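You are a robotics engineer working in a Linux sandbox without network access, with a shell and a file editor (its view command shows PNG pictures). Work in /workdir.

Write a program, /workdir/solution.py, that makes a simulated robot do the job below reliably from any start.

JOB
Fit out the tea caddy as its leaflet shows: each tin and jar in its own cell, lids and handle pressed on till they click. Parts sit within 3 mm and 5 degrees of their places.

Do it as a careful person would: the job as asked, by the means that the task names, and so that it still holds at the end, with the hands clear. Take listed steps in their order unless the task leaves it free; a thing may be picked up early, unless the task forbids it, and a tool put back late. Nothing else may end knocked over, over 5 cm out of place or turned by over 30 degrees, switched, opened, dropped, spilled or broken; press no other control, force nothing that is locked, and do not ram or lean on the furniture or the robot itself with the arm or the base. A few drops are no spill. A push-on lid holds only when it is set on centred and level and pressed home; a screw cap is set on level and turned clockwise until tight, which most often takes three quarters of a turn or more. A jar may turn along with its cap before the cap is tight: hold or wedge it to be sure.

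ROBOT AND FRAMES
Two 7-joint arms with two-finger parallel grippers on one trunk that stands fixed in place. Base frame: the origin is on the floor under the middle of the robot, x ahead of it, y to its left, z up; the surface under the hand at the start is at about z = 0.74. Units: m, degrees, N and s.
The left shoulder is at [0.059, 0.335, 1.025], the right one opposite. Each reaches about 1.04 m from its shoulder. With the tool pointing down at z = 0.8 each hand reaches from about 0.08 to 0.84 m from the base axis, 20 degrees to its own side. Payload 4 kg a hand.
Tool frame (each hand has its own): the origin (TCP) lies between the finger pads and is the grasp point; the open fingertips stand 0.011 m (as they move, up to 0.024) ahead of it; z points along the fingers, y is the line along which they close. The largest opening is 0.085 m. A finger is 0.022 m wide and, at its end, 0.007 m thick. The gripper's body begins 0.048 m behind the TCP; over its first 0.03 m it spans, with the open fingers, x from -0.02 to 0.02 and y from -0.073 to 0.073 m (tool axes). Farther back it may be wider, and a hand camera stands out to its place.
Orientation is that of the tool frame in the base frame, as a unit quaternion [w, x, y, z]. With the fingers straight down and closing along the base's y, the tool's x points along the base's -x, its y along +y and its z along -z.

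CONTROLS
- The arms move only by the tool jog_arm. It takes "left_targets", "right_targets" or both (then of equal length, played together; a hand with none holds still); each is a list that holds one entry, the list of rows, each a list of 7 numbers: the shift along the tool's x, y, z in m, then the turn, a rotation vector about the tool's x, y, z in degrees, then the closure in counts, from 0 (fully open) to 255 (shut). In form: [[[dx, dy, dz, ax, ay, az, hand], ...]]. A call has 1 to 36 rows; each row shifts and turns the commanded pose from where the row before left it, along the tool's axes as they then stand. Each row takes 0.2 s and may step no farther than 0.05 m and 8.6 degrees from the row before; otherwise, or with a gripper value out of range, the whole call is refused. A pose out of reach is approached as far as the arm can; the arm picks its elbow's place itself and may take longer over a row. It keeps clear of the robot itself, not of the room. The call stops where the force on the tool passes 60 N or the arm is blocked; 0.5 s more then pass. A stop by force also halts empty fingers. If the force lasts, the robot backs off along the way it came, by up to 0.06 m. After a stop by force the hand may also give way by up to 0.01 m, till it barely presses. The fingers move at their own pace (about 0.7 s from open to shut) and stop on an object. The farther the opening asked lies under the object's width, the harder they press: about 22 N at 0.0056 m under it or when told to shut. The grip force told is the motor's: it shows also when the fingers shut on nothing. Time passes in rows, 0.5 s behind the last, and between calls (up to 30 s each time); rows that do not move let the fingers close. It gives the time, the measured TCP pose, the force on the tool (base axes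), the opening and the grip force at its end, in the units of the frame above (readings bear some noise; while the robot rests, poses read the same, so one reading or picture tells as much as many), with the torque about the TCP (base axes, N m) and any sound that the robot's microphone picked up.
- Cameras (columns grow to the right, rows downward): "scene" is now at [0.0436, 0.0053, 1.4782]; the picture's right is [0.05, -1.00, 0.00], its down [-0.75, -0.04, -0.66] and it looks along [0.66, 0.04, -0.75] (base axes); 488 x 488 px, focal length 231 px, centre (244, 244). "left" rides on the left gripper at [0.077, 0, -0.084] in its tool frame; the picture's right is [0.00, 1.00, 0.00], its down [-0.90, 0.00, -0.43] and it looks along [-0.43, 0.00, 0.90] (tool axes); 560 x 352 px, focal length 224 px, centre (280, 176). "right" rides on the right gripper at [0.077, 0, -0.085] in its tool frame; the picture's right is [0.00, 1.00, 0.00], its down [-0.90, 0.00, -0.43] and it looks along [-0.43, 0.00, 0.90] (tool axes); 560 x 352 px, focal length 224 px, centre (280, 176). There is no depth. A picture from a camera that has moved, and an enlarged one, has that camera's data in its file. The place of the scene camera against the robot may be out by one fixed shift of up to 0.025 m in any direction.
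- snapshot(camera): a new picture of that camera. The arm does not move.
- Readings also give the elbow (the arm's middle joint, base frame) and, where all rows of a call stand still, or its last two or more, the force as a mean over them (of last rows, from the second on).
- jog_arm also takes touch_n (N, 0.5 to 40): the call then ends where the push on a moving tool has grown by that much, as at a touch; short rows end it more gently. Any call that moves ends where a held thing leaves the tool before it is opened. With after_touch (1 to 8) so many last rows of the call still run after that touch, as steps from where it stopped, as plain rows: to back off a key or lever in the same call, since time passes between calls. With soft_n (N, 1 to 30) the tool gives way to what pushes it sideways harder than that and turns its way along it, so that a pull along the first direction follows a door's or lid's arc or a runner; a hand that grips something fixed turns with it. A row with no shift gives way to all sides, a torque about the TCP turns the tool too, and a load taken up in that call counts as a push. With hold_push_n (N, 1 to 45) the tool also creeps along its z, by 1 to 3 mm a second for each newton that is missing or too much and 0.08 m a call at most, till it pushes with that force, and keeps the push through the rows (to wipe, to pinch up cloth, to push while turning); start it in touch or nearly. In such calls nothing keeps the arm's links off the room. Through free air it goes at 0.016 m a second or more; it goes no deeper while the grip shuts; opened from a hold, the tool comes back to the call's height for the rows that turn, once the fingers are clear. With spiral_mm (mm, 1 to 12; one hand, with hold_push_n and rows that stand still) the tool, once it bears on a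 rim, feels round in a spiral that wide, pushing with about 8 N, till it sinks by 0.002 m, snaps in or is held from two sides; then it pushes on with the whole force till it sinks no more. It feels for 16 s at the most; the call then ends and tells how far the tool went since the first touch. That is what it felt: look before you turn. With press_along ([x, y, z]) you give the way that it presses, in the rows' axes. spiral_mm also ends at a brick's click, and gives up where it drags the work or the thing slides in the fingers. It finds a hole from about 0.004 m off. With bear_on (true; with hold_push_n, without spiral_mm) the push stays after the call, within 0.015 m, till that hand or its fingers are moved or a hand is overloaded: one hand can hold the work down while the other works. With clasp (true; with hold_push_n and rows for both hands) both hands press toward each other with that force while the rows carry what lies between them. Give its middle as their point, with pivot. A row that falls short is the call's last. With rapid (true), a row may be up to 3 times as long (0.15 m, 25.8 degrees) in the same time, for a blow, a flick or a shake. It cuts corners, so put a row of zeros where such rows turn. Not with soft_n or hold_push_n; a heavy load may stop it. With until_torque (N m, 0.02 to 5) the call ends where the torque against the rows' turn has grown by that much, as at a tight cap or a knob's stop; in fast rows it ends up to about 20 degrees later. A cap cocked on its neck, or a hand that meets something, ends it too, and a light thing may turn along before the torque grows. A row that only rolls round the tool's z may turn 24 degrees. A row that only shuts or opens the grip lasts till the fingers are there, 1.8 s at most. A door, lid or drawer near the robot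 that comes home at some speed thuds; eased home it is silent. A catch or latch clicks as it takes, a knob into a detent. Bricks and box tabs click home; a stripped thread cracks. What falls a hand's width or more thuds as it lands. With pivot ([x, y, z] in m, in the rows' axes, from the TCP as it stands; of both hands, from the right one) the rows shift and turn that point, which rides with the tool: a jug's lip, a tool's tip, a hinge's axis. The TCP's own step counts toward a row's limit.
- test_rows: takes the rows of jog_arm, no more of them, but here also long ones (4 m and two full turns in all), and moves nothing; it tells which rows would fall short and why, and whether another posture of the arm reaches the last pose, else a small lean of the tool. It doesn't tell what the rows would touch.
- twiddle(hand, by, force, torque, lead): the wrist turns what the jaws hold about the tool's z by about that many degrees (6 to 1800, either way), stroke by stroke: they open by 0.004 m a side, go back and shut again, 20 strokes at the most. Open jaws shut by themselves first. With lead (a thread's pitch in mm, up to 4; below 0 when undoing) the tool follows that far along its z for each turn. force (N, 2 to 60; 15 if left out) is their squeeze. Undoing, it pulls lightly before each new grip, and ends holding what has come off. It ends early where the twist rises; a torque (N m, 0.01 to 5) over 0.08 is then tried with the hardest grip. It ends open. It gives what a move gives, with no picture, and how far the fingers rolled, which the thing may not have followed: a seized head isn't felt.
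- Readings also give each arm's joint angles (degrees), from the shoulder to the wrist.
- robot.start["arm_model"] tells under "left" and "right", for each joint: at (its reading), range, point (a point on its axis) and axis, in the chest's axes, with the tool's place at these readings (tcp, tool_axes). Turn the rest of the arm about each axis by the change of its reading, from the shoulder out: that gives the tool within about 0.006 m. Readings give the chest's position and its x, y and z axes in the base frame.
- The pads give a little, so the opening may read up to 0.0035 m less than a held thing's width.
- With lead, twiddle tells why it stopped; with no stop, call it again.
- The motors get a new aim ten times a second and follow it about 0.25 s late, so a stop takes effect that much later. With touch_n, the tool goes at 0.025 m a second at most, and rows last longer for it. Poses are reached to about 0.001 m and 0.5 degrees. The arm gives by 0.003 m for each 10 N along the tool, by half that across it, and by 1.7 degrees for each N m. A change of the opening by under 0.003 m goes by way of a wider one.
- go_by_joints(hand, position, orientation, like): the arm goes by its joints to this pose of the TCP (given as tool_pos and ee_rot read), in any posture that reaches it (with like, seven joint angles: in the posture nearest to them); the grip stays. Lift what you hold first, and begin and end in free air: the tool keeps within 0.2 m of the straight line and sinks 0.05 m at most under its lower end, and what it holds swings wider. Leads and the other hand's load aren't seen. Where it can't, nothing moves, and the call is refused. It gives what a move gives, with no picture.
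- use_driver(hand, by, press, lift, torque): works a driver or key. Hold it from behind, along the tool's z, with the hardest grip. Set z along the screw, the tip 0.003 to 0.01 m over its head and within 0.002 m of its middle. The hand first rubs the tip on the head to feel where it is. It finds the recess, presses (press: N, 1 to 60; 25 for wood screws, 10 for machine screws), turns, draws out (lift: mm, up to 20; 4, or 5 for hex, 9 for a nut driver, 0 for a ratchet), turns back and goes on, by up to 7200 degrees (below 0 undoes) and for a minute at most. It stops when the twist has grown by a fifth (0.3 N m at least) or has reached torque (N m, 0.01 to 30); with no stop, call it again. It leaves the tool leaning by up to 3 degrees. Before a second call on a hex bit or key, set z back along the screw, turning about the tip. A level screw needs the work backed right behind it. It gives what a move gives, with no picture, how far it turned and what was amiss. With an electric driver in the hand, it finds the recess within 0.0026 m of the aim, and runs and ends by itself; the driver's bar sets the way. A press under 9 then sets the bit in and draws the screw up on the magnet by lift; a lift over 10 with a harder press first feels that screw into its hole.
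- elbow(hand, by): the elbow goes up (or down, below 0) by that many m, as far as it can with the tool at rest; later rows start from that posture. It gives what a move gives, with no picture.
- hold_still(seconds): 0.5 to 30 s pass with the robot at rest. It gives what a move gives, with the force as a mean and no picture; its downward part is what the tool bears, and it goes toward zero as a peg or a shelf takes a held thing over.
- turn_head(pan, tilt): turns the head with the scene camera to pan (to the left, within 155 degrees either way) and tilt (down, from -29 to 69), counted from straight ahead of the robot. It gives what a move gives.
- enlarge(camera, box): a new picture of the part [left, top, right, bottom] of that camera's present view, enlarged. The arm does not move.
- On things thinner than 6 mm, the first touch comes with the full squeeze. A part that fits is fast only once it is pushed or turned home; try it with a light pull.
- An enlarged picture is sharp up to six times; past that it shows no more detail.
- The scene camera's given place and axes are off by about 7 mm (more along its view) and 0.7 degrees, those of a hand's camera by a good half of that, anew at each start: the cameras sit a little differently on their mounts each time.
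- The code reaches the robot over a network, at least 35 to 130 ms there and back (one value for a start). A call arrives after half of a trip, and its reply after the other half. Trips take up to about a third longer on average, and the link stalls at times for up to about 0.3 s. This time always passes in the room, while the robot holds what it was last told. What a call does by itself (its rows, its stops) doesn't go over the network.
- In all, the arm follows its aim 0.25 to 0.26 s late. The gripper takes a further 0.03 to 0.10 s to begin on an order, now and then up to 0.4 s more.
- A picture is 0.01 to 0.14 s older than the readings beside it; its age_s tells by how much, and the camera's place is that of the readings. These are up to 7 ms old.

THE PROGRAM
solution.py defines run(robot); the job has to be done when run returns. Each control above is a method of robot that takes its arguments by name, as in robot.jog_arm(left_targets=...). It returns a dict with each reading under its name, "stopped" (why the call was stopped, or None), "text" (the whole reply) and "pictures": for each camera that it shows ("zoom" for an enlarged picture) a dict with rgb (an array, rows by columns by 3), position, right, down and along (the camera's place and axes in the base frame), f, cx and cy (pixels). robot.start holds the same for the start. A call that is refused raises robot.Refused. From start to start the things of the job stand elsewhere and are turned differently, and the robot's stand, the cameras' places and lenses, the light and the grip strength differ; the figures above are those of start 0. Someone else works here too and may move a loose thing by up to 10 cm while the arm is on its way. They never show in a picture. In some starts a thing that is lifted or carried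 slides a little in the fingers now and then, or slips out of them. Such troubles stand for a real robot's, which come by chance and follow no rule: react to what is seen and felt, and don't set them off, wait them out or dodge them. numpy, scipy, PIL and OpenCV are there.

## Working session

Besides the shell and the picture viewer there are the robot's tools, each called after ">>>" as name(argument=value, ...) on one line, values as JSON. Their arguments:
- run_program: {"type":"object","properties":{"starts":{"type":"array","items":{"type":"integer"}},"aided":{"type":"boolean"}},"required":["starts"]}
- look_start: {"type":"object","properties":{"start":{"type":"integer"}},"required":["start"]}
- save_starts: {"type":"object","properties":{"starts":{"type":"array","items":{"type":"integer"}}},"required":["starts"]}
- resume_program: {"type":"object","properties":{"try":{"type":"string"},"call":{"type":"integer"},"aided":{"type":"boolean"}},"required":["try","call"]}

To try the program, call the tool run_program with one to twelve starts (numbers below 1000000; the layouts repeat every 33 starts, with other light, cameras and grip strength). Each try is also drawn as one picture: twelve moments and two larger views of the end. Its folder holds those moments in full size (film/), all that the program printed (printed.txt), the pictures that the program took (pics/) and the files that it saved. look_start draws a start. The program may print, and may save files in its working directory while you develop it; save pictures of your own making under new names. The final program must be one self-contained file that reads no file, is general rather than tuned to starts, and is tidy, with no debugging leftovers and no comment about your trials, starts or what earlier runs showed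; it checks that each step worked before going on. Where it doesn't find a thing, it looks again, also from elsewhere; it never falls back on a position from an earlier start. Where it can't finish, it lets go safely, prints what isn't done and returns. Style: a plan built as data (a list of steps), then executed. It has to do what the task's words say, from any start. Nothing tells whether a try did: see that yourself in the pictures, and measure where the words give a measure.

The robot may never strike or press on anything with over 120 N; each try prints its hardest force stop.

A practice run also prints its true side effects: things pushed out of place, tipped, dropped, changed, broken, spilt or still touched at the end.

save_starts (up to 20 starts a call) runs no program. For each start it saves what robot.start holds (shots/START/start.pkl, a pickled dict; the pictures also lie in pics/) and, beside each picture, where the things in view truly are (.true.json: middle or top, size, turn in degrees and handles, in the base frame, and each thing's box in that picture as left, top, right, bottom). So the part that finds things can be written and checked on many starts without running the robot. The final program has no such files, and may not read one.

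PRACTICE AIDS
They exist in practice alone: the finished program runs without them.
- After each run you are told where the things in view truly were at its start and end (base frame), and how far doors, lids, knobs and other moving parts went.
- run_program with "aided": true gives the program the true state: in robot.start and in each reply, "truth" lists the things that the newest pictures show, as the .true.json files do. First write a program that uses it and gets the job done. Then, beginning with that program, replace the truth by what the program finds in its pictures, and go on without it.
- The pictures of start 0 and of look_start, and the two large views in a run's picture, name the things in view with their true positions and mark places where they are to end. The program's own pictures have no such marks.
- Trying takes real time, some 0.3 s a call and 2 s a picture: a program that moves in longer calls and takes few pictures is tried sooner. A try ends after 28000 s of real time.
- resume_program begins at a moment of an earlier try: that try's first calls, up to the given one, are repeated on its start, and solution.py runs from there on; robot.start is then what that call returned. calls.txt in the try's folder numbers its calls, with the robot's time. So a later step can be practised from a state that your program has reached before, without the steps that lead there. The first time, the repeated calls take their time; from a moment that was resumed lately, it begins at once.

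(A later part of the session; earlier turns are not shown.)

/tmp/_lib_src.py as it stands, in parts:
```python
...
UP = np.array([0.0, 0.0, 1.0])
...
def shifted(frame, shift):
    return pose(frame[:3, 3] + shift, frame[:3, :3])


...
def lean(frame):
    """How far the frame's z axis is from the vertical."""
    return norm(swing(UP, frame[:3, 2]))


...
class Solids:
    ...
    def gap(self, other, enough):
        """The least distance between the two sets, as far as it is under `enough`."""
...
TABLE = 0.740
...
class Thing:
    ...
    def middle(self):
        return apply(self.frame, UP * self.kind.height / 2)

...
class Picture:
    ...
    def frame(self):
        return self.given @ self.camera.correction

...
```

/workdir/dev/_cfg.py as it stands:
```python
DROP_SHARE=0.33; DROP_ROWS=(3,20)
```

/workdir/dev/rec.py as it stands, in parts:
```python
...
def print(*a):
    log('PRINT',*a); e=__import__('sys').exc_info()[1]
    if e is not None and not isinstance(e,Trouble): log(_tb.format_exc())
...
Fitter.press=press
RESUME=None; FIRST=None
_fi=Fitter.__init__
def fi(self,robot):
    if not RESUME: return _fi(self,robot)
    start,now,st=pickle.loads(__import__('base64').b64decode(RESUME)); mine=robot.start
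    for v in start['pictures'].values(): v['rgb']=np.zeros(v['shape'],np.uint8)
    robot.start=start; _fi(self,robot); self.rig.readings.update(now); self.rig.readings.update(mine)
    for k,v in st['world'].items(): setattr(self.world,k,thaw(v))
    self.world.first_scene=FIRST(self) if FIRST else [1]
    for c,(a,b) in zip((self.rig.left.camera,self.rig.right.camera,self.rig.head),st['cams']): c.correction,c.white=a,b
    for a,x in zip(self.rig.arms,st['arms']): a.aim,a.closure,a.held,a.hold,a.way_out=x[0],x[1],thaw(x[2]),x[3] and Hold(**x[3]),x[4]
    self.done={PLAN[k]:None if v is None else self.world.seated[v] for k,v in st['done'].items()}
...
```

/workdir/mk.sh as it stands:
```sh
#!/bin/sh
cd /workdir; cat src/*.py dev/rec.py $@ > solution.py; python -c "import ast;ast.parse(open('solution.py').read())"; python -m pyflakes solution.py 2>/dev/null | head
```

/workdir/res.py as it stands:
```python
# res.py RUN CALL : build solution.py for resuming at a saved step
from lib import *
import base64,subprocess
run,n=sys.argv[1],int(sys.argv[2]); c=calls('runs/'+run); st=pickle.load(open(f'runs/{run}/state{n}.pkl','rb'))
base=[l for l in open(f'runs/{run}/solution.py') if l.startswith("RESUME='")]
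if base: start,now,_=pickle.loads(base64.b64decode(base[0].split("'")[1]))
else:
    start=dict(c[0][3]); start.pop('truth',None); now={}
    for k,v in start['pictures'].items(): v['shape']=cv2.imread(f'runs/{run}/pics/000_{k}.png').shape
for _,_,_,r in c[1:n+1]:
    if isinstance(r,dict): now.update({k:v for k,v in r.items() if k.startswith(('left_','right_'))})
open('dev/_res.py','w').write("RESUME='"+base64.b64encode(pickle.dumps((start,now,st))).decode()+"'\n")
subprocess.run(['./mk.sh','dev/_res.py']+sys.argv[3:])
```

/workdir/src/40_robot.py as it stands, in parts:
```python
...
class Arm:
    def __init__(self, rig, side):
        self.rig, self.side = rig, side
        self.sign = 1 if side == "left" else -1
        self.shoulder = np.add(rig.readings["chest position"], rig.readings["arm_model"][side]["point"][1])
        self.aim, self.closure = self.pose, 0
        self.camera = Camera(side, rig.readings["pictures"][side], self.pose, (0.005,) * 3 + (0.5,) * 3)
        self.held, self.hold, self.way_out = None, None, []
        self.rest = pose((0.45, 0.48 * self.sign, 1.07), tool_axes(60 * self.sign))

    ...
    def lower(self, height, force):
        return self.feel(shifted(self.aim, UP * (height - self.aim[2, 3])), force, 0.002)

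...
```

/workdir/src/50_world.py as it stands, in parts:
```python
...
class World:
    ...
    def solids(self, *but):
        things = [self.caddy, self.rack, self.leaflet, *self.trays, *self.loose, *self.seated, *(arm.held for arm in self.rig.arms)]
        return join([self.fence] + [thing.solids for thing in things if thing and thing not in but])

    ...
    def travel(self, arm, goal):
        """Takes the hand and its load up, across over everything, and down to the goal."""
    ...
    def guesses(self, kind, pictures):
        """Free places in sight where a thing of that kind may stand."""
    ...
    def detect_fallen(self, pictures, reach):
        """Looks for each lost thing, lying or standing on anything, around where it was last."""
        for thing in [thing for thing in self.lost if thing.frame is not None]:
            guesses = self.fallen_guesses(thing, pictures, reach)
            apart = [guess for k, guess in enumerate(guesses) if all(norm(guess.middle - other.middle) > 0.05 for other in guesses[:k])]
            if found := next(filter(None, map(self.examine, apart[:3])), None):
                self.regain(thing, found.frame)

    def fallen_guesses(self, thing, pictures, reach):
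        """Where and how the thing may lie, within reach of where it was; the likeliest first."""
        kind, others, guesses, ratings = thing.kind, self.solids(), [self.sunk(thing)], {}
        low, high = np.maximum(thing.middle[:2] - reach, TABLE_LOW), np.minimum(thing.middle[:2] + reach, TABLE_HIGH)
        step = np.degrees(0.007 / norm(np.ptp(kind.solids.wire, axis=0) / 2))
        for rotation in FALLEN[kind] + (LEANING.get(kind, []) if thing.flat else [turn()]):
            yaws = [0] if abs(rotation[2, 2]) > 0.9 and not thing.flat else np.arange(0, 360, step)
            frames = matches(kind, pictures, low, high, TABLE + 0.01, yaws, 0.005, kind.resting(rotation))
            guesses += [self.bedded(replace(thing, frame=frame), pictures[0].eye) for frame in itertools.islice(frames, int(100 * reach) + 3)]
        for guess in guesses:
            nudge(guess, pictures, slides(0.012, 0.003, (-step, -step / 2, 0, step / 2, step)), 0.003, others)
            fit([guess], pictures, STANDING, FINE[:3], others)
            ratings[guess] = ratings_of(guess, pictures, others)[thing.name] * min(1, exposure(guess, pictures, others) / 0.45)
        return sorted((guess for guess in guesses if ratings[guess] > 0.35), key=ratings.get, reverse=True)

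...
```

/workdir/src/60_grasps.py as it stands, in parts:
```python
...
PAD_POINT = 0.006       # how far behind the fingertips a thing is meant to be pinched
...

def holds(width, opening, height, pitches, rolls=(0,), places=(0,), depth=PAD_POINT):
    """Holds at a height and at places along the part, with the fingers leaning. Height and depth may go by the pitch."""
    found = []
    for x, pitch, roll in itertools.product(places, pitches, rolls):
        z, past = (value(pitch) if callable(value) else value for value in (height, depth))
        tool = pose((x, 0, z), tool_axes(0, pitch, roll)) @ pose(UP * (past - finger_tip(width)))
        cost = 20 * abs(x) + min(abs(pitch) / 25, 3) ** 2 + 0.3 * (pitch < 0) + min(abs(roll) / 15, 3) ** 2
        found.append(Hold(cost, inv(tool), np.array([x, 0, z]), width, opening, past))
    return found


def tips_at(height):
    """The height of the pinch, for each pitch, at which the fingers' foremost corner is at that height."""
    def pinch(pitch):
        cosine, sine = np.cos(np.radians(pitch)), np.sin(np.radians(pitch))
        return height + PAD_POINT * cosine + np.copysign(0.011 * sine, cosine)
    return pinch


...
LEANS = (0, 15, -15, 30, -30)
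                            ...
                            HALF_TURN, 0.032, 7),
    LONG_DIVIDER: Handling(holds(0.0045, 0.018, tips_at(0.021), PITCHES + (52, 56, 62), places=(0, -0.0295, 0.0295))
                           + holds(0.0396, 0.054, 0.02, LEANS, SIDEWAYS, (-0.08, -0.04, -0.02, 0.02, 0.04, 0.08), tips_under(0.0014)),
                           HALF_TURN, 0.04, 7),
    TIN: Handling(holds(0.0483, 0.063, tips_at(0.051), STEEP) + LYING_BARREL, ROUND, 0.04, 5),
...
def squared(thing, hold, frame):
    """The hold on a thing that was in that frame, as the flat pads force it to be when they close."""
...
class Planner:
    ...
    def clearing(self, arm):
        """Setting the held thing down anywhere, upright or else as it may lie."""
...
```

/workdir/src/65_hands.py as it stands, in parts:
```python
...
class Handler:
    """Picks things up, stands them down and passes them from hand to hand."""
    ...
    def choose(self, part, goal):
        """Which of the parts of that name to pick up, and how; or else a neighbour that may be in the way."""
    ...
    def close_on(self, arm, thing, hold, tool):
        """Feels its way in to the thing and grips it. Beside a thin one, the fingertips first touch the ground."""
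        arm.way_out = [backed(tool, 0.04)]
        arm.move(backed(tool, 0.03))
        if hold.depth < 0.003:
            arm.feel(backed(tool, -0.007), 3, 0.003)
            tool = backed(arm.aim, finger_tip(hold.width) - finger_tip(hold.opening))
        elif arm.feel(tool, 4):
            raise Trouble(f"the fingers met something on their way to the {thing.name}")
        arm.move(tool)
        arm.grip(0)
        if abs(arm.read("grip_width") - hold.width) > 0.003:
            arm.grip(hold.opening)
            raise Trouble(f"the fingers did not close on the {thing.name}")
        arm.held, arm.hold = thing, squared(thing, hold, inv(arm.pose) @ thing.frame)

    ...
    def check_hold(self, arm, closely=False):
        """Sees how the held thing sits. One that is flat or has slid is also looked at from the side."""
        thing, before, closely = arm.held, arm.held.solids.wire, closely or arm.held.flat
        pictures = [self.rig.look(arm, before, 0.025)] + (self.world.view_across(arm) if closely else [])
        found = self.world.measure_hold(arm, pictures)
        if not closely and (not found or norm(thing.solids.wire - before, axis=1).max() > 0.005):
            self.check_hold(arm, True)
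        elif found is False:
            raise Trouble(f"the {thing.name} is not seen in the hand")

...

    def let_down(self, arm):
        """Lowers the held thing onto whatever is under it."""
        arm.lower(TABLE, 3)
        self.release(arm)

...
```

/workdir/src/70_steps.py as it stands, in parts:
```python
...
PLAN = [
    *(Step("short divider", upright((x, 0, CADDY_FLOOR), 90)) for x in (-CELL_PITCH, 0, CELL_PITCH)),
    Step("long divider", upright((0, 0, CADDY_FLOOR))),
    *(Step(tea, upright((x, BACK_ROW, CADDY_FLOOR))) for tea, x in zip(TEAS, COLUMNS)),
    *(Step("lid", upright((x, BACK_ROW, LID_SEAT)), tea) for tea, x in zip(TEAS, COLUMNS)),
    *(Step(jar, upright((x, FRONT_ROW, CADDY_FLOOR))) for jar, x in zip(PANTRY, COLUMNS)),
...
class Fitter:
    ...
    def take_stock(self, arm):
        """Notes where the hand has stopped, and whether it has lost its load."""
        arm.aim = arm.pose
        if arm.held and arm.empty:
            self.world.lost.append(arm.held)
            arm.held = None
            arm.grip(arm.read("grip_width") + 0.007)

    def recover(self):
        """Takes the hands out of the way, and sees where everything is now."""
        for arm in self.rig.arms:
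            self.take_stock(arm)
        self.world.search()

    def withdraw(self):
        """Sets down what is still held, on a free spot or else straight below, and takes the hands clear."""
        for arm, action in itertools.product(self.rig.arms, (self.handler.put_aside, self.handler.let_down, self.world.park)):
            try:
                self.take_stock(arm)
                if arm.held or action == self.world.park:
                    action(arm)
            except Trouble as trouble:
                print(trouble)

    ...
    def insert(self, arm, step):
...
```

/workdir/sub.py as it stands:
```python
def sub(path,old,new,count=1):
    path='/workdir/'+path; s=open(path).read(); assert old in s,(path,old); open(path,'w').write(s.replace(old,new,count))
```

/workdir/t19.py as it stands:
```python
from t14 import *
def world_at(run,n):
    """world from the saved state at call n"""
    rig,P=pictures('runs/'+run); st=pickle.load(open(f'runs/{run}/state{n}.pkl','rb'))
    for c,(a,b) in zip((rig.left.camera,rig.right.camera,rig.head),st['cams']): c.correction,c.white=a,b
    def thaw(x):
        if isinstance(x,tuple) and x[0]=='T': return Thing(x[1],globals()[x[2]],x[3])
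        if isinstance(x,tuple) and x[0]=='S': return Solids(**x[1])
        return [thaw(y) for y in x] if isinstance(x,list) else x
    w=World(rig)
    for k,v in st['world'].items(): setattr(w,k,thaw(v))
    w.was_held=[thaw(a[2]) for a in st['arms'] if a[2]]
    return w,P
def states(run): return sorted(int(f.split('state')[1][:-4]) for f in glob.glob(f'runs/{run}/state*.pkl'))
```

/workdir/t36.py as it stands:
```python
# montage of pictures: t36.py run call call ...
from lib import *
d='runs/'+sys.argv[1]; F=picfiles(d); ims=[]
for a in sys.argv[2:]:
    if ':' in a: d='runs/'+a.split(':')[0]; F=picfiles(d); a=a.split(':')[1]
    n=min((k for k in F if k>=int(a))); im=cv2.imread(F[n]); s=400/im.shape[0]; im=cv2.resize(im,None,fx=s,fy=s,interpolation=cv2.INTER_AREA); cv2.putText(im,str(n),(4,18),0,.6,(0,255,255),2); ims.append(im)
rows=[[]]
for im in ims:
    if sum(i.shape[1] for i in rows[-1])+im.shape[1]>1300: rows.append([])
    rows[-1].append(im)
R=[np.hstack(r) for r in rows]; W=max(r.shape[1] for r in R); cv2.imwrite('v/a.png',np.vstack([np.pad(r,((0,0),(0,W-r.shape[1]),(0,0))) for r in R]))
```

View /workdir/v/a.png

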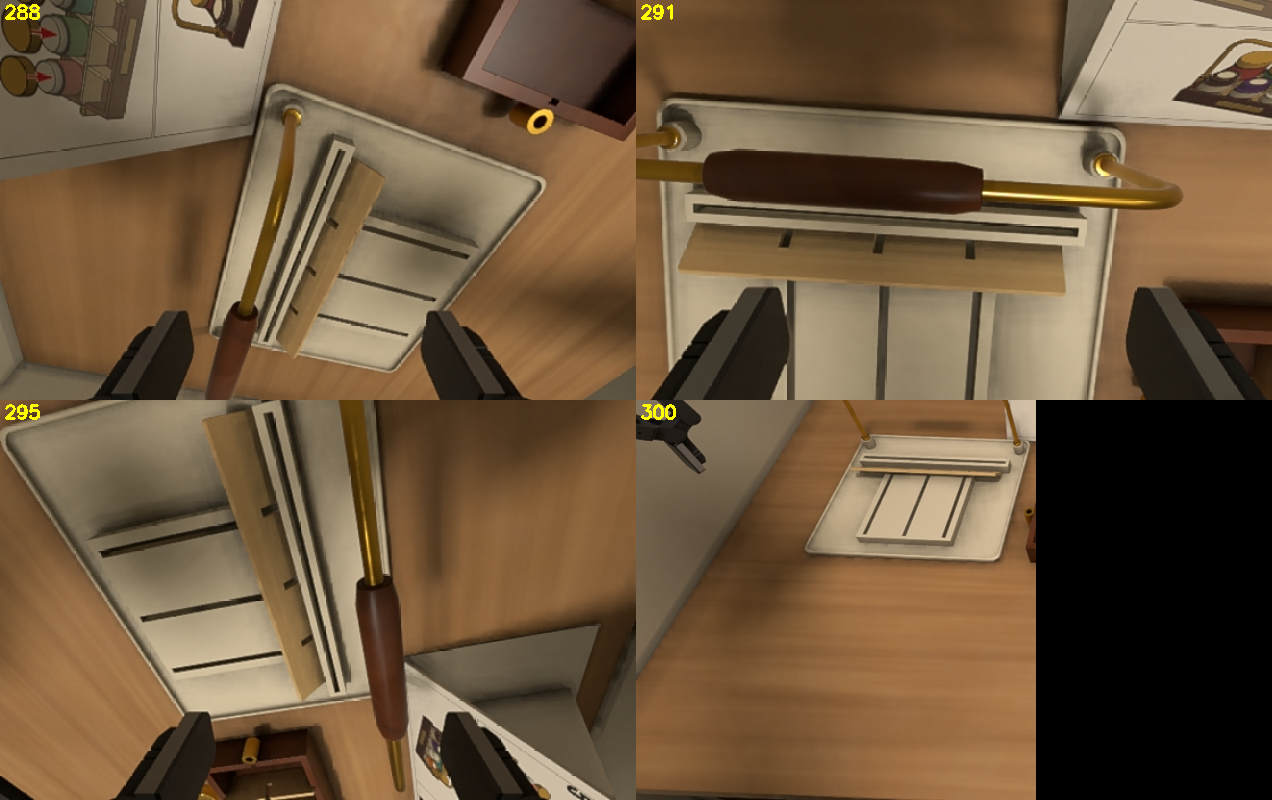

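```bash
cd /workdir && cat > /tmp/e4.py <<'EOF'
import sys; sys.path.insert(0,'/workdir')
from sub import sub
sub('src/50_world.py','''        return sorted((guess for guess in guesses if ratings''','''        ratings[guesses[0]] = max(ratings[guesses[0]], 0.6)     # straight below, it is worth a look even if it does not show
        return sorted((guess for guess in guesses if ratings''')
sub('src/50_world.py',"apart[:3]","apart[:4]")
sub('src/60_grasps.py',"places=(0,), depth=PAD_POINT):","places=(0,), depth=PAD_POINT, dislike=0):")
sub('src/60_grasps.py',"cost = 20 * abs(x) +","cost = dislike + 20 * abs(x) +")
sub('src/60_grasps.py','''places=(0, -0.0295, 0.0295))
''','''places=(0, -0.0295, 0.0295))
                           + holds(0.0045, 0.018, tips_at(0.024), LEANS, places=(-0.105, 0.105), dislike=20)
''')
sub('src/40_robot.py',"self.held, self.hold, self.way_out = None, None, []","self.held, self.hold, self.mishaps, self.way_out = None, None, 0, []")
sub('src/65_hands.py',"arm.held, arm.hold = thing, squared(thing, hold, inv(arm.pose) @ thing.frame)","arm.held, arm.hold, arm.mishaps = thing, squared(thing, hold, inv(arm.pose) @ thing.frame), 0")
sub('src/65_hands.py','''    def let_down(self, arm):
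        """Lowers the held thing onto whatever is under it."""
        arm.lower(TABLE, 3)
''','''    def abandon(self, arm):
        """Gives up a hold that is not as it is thought to be, over a free spot."""
        self.world.travel(arm, shifted(self.planner.clearing(arm).tool, UP * 0.04))
        self.let_down(arm)

    def let_down(self, arm):
        """Lowers the held thing onto whatever is under it, where it will have to be looked for."""
        arm.lower(TABLE, 3)
        self.world.lost.append(arm.held)
''')
sub('src/70_steps.py','''        """Takes the hands out of the way, and sees where everything is now."""
        for arm in self.rig.arms:
            self.take_stock(arm)
''','''        """Takes the hands out of the way, and sees where everything is now. A hold that keeps failing is given up."""
        for arm in self.rig.arms:
            self.take_stock(arm)
            arm.mishaps += 1
            if arm.held and arm.mishaps % 2 == 0:
                self.handler.abandon(arm)
''')
sub('src/70_steps.py',"(self.handler.put_aside, self.handler.let_down, self.world.park)","(self.handler.abandon, self.handler.let_down, self.world.park)")
EOF
python /tmp/e4.py; cat > t42.py <<'EOF'
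# plan a grasp in a saved state: t42.py run call step
from t19 import *
import time
for a in sys.argv[1:]:
    run,n,k=a.split(':'); n=min(x for x in states(run) if x>=int(n)); w,P=world_at(run,n); h=Handler(w); step=PLAN[int(k)]; t0=time.time()
    for t in w.loose:
        if t.name==step.part: print(t.name,t.middle.round(3),round(lean(t.frame)),t.frame[:3,2].round(2),round(t.solids.gap(w.solids(t),.1)*1000))
    try:
        t,g=h.choose(step.part,w.caddy.frame@step.place); print(a,n,t.name,g.arm.side,round(g.cost,1),g.hold.pinch,inv(g.hold.frame)[:3,2].round(2),g.tool[:3,2].round(2),round(time.time()-t0))
    except Trouble as e: print(a,n,e,round(time.time()-t0))
EOF
grep -n "== STEP 3" runs/023_start79/log.txt runs/023_start80/log.txt | cut -c1-90; grep "== STEP 4" runs/023_start82/log.txt; python t42.py 023_start79:300:3 023_start80:330:3
```

```text
runs/023_start79/log.txt:312:== STEP 3 long divider call 244 t 338.4 cpu 76
runs/023_start79/log.txt:384:== STEP 3 long divider call 295 t 427.1 cpu 123
runs/023_start79/log.txt:410:== STEP 3 long divider call 303 t 444.0 cpu 130
runs/023_start79/log.txt:435:== STEP 3 long divider call 309 t 444.0 cpu 137
runs/023_start79/log.txt:460:== STEP 3 long divider call 315 t 444.0 cpu 144
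runs/023_start80/log.txt:219:== STEP 3 long divider call 169 t 223.5 cpu 38
runs/023_start80/log.txt:293:== STEP 3 long divider call 220 t 310.5 cpu 85
runs/023_start80/log.txt:319:== STEP 3 long divider call 228 t 328.3 cpu 93
runs/023_start80/log.txt:344:== STEP 3 long divider call 234 t 328.3 cpu 101
runs/023_start80/log.txt:369:== STEP 3 long divider call 240 t 328.3 cpu 109
== STEP 4 black tea call 210 t 215.9 cpu 140
== STEP 4 black tea call 247 t 366.2 cpu 163
== STEP 4 black tea call 277 t 407.1 cpu 169
== STEP 4 black tea call 283 t 407.1 cpu 174
== STEP 4 black tea call 289 t 407.1 cpu 178
long divider [0.674 0.415 0.76 ] 41 [-0.66  0.    0.76] -2
023_start79:300:3 303 long divider right 28.5 [-0.105   0.      0.0326] [ 0.26 -0.   -0.97] [ 0.64  0.26 -0.73] 5
long divider [0.678 0.414 0.759] 42 [-0.66  0.01  0.75] -1
023_start80:330:3 347 long divider right 27.5 [-0.105   0.      0.0326] [ 0.26 -0.   -0.97] [ 0.65  0.25 -0.72] 4
```

```bash
cd /workdir && python - <<'EOF'
from sub import sub
sub('dev/rec.py',"self.world.first_scene=FIRST(self) if FIRST else [1]","self.world.first_scene=[None]*6")
sub('dev/rec.py',"RESUME=None; FIRST=None\n","RESUME=None\n_since=Picture.since\nPicture.since=lambda s,b:_since(s,b) if b else s\n")
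EOF
echo "del PLAN[4:]" > dev/_cut.py; python res.py 023_start79 295 dev/_cut.py; ls runs | tail -3
```

```text
023_start85
023_start86
023_start87
```

>>> resume_program(try="023_start79", call=295, aided=true)

```text
start 79: the program ran to its end; ended at 517 s after 65 calls; force stops 0; side effects: none; picture: runs/024_start79/film.png
truly, at the start (base frame, m): tea caddy middle [0.58, 0.095, 0.761], turned -90.0 degrees; short divider middle [0.605, 0.47, 0.766], turned 0.0 degrees; short divider middle [0.605, 0.41, 0.766], turned 0.0 degrees; short divider middle [0.605, 0.35, 0.766], turned 0.0 degrees; long divider middle [0.699, 0.41, 0.766], turned -90.0 degrees; black tea tin middle [0.562, -0.43, 0.782], turned 65.0 degrees; green tea tin middle [0.72, -0.112, 0.787], turned -90.0 degrees; mint tea tin middle [0.644, -0.21, 0.787], turned 59.0 degrees; lemon tea tin middle [0.705, -0.033, 0.782], turned 106.0 degrees; coffee jar middle [0.593, -0.332, 0.781], turned 119.0 degrees; cocoa jar middle [0.835, -0.184, 0.776], turned -151.0 degrees; sugar jar middle [0.447, -0.262, 0.776], turned 162.0 degrees; honey jar middle [0.875, -0.366, 0.776], turned -66.0 degrees; tin lid middle [0.457, 0.108, 0.748], turned -157.0 degrees; tin lid middle [0.556, -0.117, 0.753], turned -51.0 degrees; tin lid middle [0.56, -0.256, 0.753], turned 90.0 degrees
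truly, at the end (base frame, m): tea caddy middle [0.58, 0.095, 0.761], turned -90.0 degrees; short divider middle [0.58, 0.036, 0.77], turned 0.0 degrees; short divider middle [0.58, 0.095, 0.77], turned 0.0 degrees; short divider middle [0.58, 0.154, 0.77], turned 0.0 degrees; long divider middle [0.58, 0.095, 0.77], turned 90.0 degrees; black tea tin middle [0.562, -0.43, 0.782], turned 65.0 degrees; green tea tin middle [0.72, -0.112, 0.787], turned -90.0 degrees; mint tea tin middle [0.644, -0.21, 0.787], turned 59.0 degrees; lemon tea tin middle [0.705, -0.033, 0.782], turned 106.0 degrees; coffee jar middle [0.593, -0.332, 0.781], turned 119.0 degrees; cocoa jar middle [0.835, -0.184, 0.776], turned -151.0 degrees; sugar jar middle [0.447, -0.262, 0.776], turned 162.0 degrees; honey jar middle [0.875, -0.366, 0.776], turned -66.0 degrees; tin lid middle [0.457, 0.108, 0.748], turned -157.0 degrees; tin lid middle [0.556, -0.117, 0.753], turned -51.0 degrees; tin lid middle [0.56, -0.256, 0.753], turned 90.0 degrees
```

```bash
cd /workdir && cut -c1-150 runs/024_start79/log.txt | grep -v "jog\|enlarge" | head -40
```

```text
== STEP 3 long divider call 0 t 0 cpu 1
   >> pick right cost 28.8 pinch [-105.     0.    32.6] tool z in part [0.26, -0.0, -0.97] at [652.3 305.9 782.8] cpu 5
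   M  long divider True [0.74, 0.96] d [-3.   2.9  0. ] [-0.   0.   0.1] err [-3.1  2.4 -0. ] yaw 0.4 lean 41.0/44
   M  long divider True [0.77, 0.73] d [ 0.7 -1.1  0. ] [ 0.   0.  -0.1] err [-2.4  1.2 -0. ] yaw 0.3 lean 41.0/44
   >> put_down right cost 3.6 pinch [-105.     0.    32.6] tool z in part [0.26, 0.0, -0.97] at [490.  230.4 791.4] cpu 7
   M held long divider True [0.88, 0.88] d [-0.7 -2.4  0.5] [-0.2 -0.1 -0.2] err [-0.8 -0.6  1.1] yaw -0.3 lean 0.2/0
   >> pick left cost 1.9 pinch [29.5  0.  27. ] tool z in part [0.0, -0.0, -1.0] at [490.6 369.3 785.5] cpu 7
33 snapshot {'camera': 'left'} 
   M  long divider True [0.99, 0.97] d [ 0.9 -0.3  0. ] [ 0.   0.  -0.2] err [-0.5 -1.5 -0.1] yaw -0.2 lean 0.0/0
35 snapshot {'camera': 'left'} 
   M  long divider True [1.0, 1.0] d [-0.  -0.6  0. ] [0.  0.  0.1] err [-0.6 -2.1 -0.1] yaw -0.1 lean 0.0/0
   M  caddy True [0.95, 0.95] d [-0.1 -0.4  0. ] [-0. -0.  0.] err [-0.1 -0.2 -0.1] yaw 0.0 lean 0.0/0
46 snapshot {'camera': 'left'} 
   M  caddy True [0.98, 0.98] d [0.2 0.3 0. ] [ 0. -0. -0.] err [ 0.1  0.1 -0.1] yaw -0.0 lean 0.0/0
   M held long divider True [0.82, 0.9] d [-0.1 -2.7  0.3] [-0.2  0.   0.1] err [ 0.3  0.3 -0.4] yaw 0.2 lean 0.4/0
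50 snapshot {'camera': 'left'} 
   M  caddy True [1.0, 1.0] d [ 0.2 -0.1 -0. ] [ 0.  0. -0.] err [ 0.1 -0.3 -0.1] yaw -0.0 lean 0.0/0
51 snapshot {'camera': 'left'} 
   M  caddy True [0.98, 0.99] d [-0.1  0.5  0. ] [ 0. -0. -0.] err [-0.   0.2 -0.1] yaw -0.0 lean 0.0/0
   M held long divider True [0.92, 0.93] d [ 0.   0.6 -0.6] [ 0.3 -0.  -0.1] err [-0.1 -0.4  0. ] yaw -0.2 lean 0.4/0
   PRESS long divider True [-0.3  0.3 -0.5] []
   M  caddy True [0.91, 0.91] d [0.2 0.4 0. ] [0.  0.  0.1] err [ 0.3  0.1 -0.1] yaw 0.0 lean 0.0/0
   M  long divider True [0.96, 1.0] d [ 0.  -0.1  0.2] [-0.4 -0.2 -0.4] err [ 0.3 -0.   0.1] yaw -0.4 lean 0.5/0
   M  short divider True [0.96, 0.96] d [-0.1  0.1  0.2] [ 0.  0. -0.] err [0.2 0.2 0.1] yaw 0.0 lean 0.0/0
   M  short divider True [0.98, 0.98] d [-0.2 -0.1 -0.3] [-0.   0.1 -0. ] err [ 0.1 -0.  -0.4] yaw 0.0 lean 0.1/0
   M  short divider True [0.95, 0.95] d [-0.2 -0.  -0.1] [ 0. -0.  0.] err [ 0.   0.1 -0.2] yaw 0.0 lean 0.0/0
   M  caddy None [] d [0. 0. 0.] [ 0. -0. -0.] err [ 0.3  0.1 -0.1] yaw 0.0 lean 0.0/0
   OFF 
PRINT The caddy is fitted out.
== END 65 517.1 cpu 10 real 140 MB 126
```

```bash
cd /workdir && (timeout 500 python t30.py 100 16 0.1 0.25 > /tmp/m1.txt 2>&1 & timeout 500 python t30.py 116 16 0.1 0.25 > /tmp/m2.txt 2>&1; wait); cat /tmp/m1.txt /tmp/m2.txt | cut -c1-220
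```

```text
100 14 [12 no grip on the coffee is free [ 0.81 -0.28] lean 90 gap 19] FAILED
101 1 [1 no grip on the short divider is fr [0.8  0.53] lean 90 gap 13] FAILED
102 15 [13 no grip on the cocoa is free [ 0.93 -0.34] lean 90 gap 10] FAILED
103 10
104 15 [16 no grip on the handle is free [0.84 0.51] lean 88 gap 7] FAILED
105 14
106 1 [1 no grip on the short divider is fr [0.8  0.45] lean 90 gap 10] FAILED
107 14
108 1 [0 no grip on the short divider is fr [0.88 0.38] lean 90 gap 7] FAILED
109 16
110 14
111 1 [0 no grip on the short divider is fr [0.82 0.41] lean 90 gap 6] FAILED
112 14
113 16
114 9 [3 no grip on the long divider is fre [0.83 0.48] lean 90 gap 35] FAILED
115 15 [16 no grip on the handle is free [0.88 0.46] lean 88 gap 15] FAILED
116 15
117 15
118 9 [3 no grip on the long divider is fre [0.86 0.4 ] lean 90 gap 30] FAILED
119 17
120 13 [5 no grip on the green tea is free [0.67 0.05] lean 90 gap 5] FAILED
121 9 [3 no grip on the long divider is fre [0.9  0.44] lean 90 gap 44] FAILED
122 18
123 16
124 14 [16 no grip on the handle is free [0.8  0.48] lean 88 gap 7] FAILED
125 14
126 14
127 10
128 15
129 2 [1 no grip on the short divider is fr [0.48 0.38] lean 90 gap 8] FAILED
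130 9 [3 no grip on the long divider is fre [0.87 0.44] lean 90 gap 20] FAILED
131 13
```

```bash
cd /workdir && python t36.py 023_start82 240 244 277
```

```text
(no output)
```

View /workdir/v/a.png

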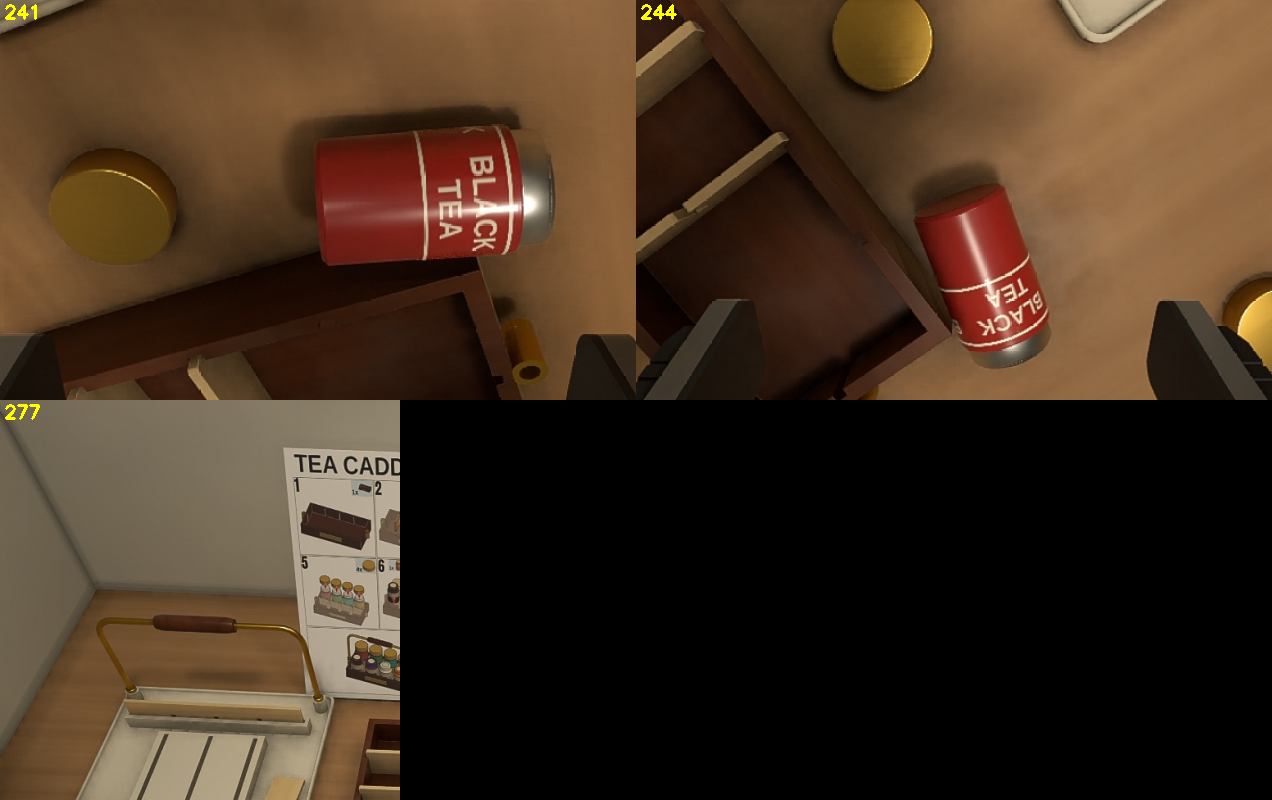

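```bash
cd /workdir && python - <<'EOF'
from sub import sub
sub('src/65_hands.py','''One that is flat or has slid is also looked at from the side."""
        thing, before, closely = arm.held, arm.held.solids.wire, closely or arm.held.flat
''','''One that is flat, held aslant or has slid is also looked at from the side."""
        thing, before = arm.held, arm.held.solids.wire
        closely = closely or thing.flat or lean(arm.hold.frame) < 140
''')
EOF
echo "DROP_SHARE=0.4; DROP_ROWS=(3,13)" > dev/_cfg.py; ./mk.sh dev/drop.py dev/_cfg.py
```

```text
(no output)
```

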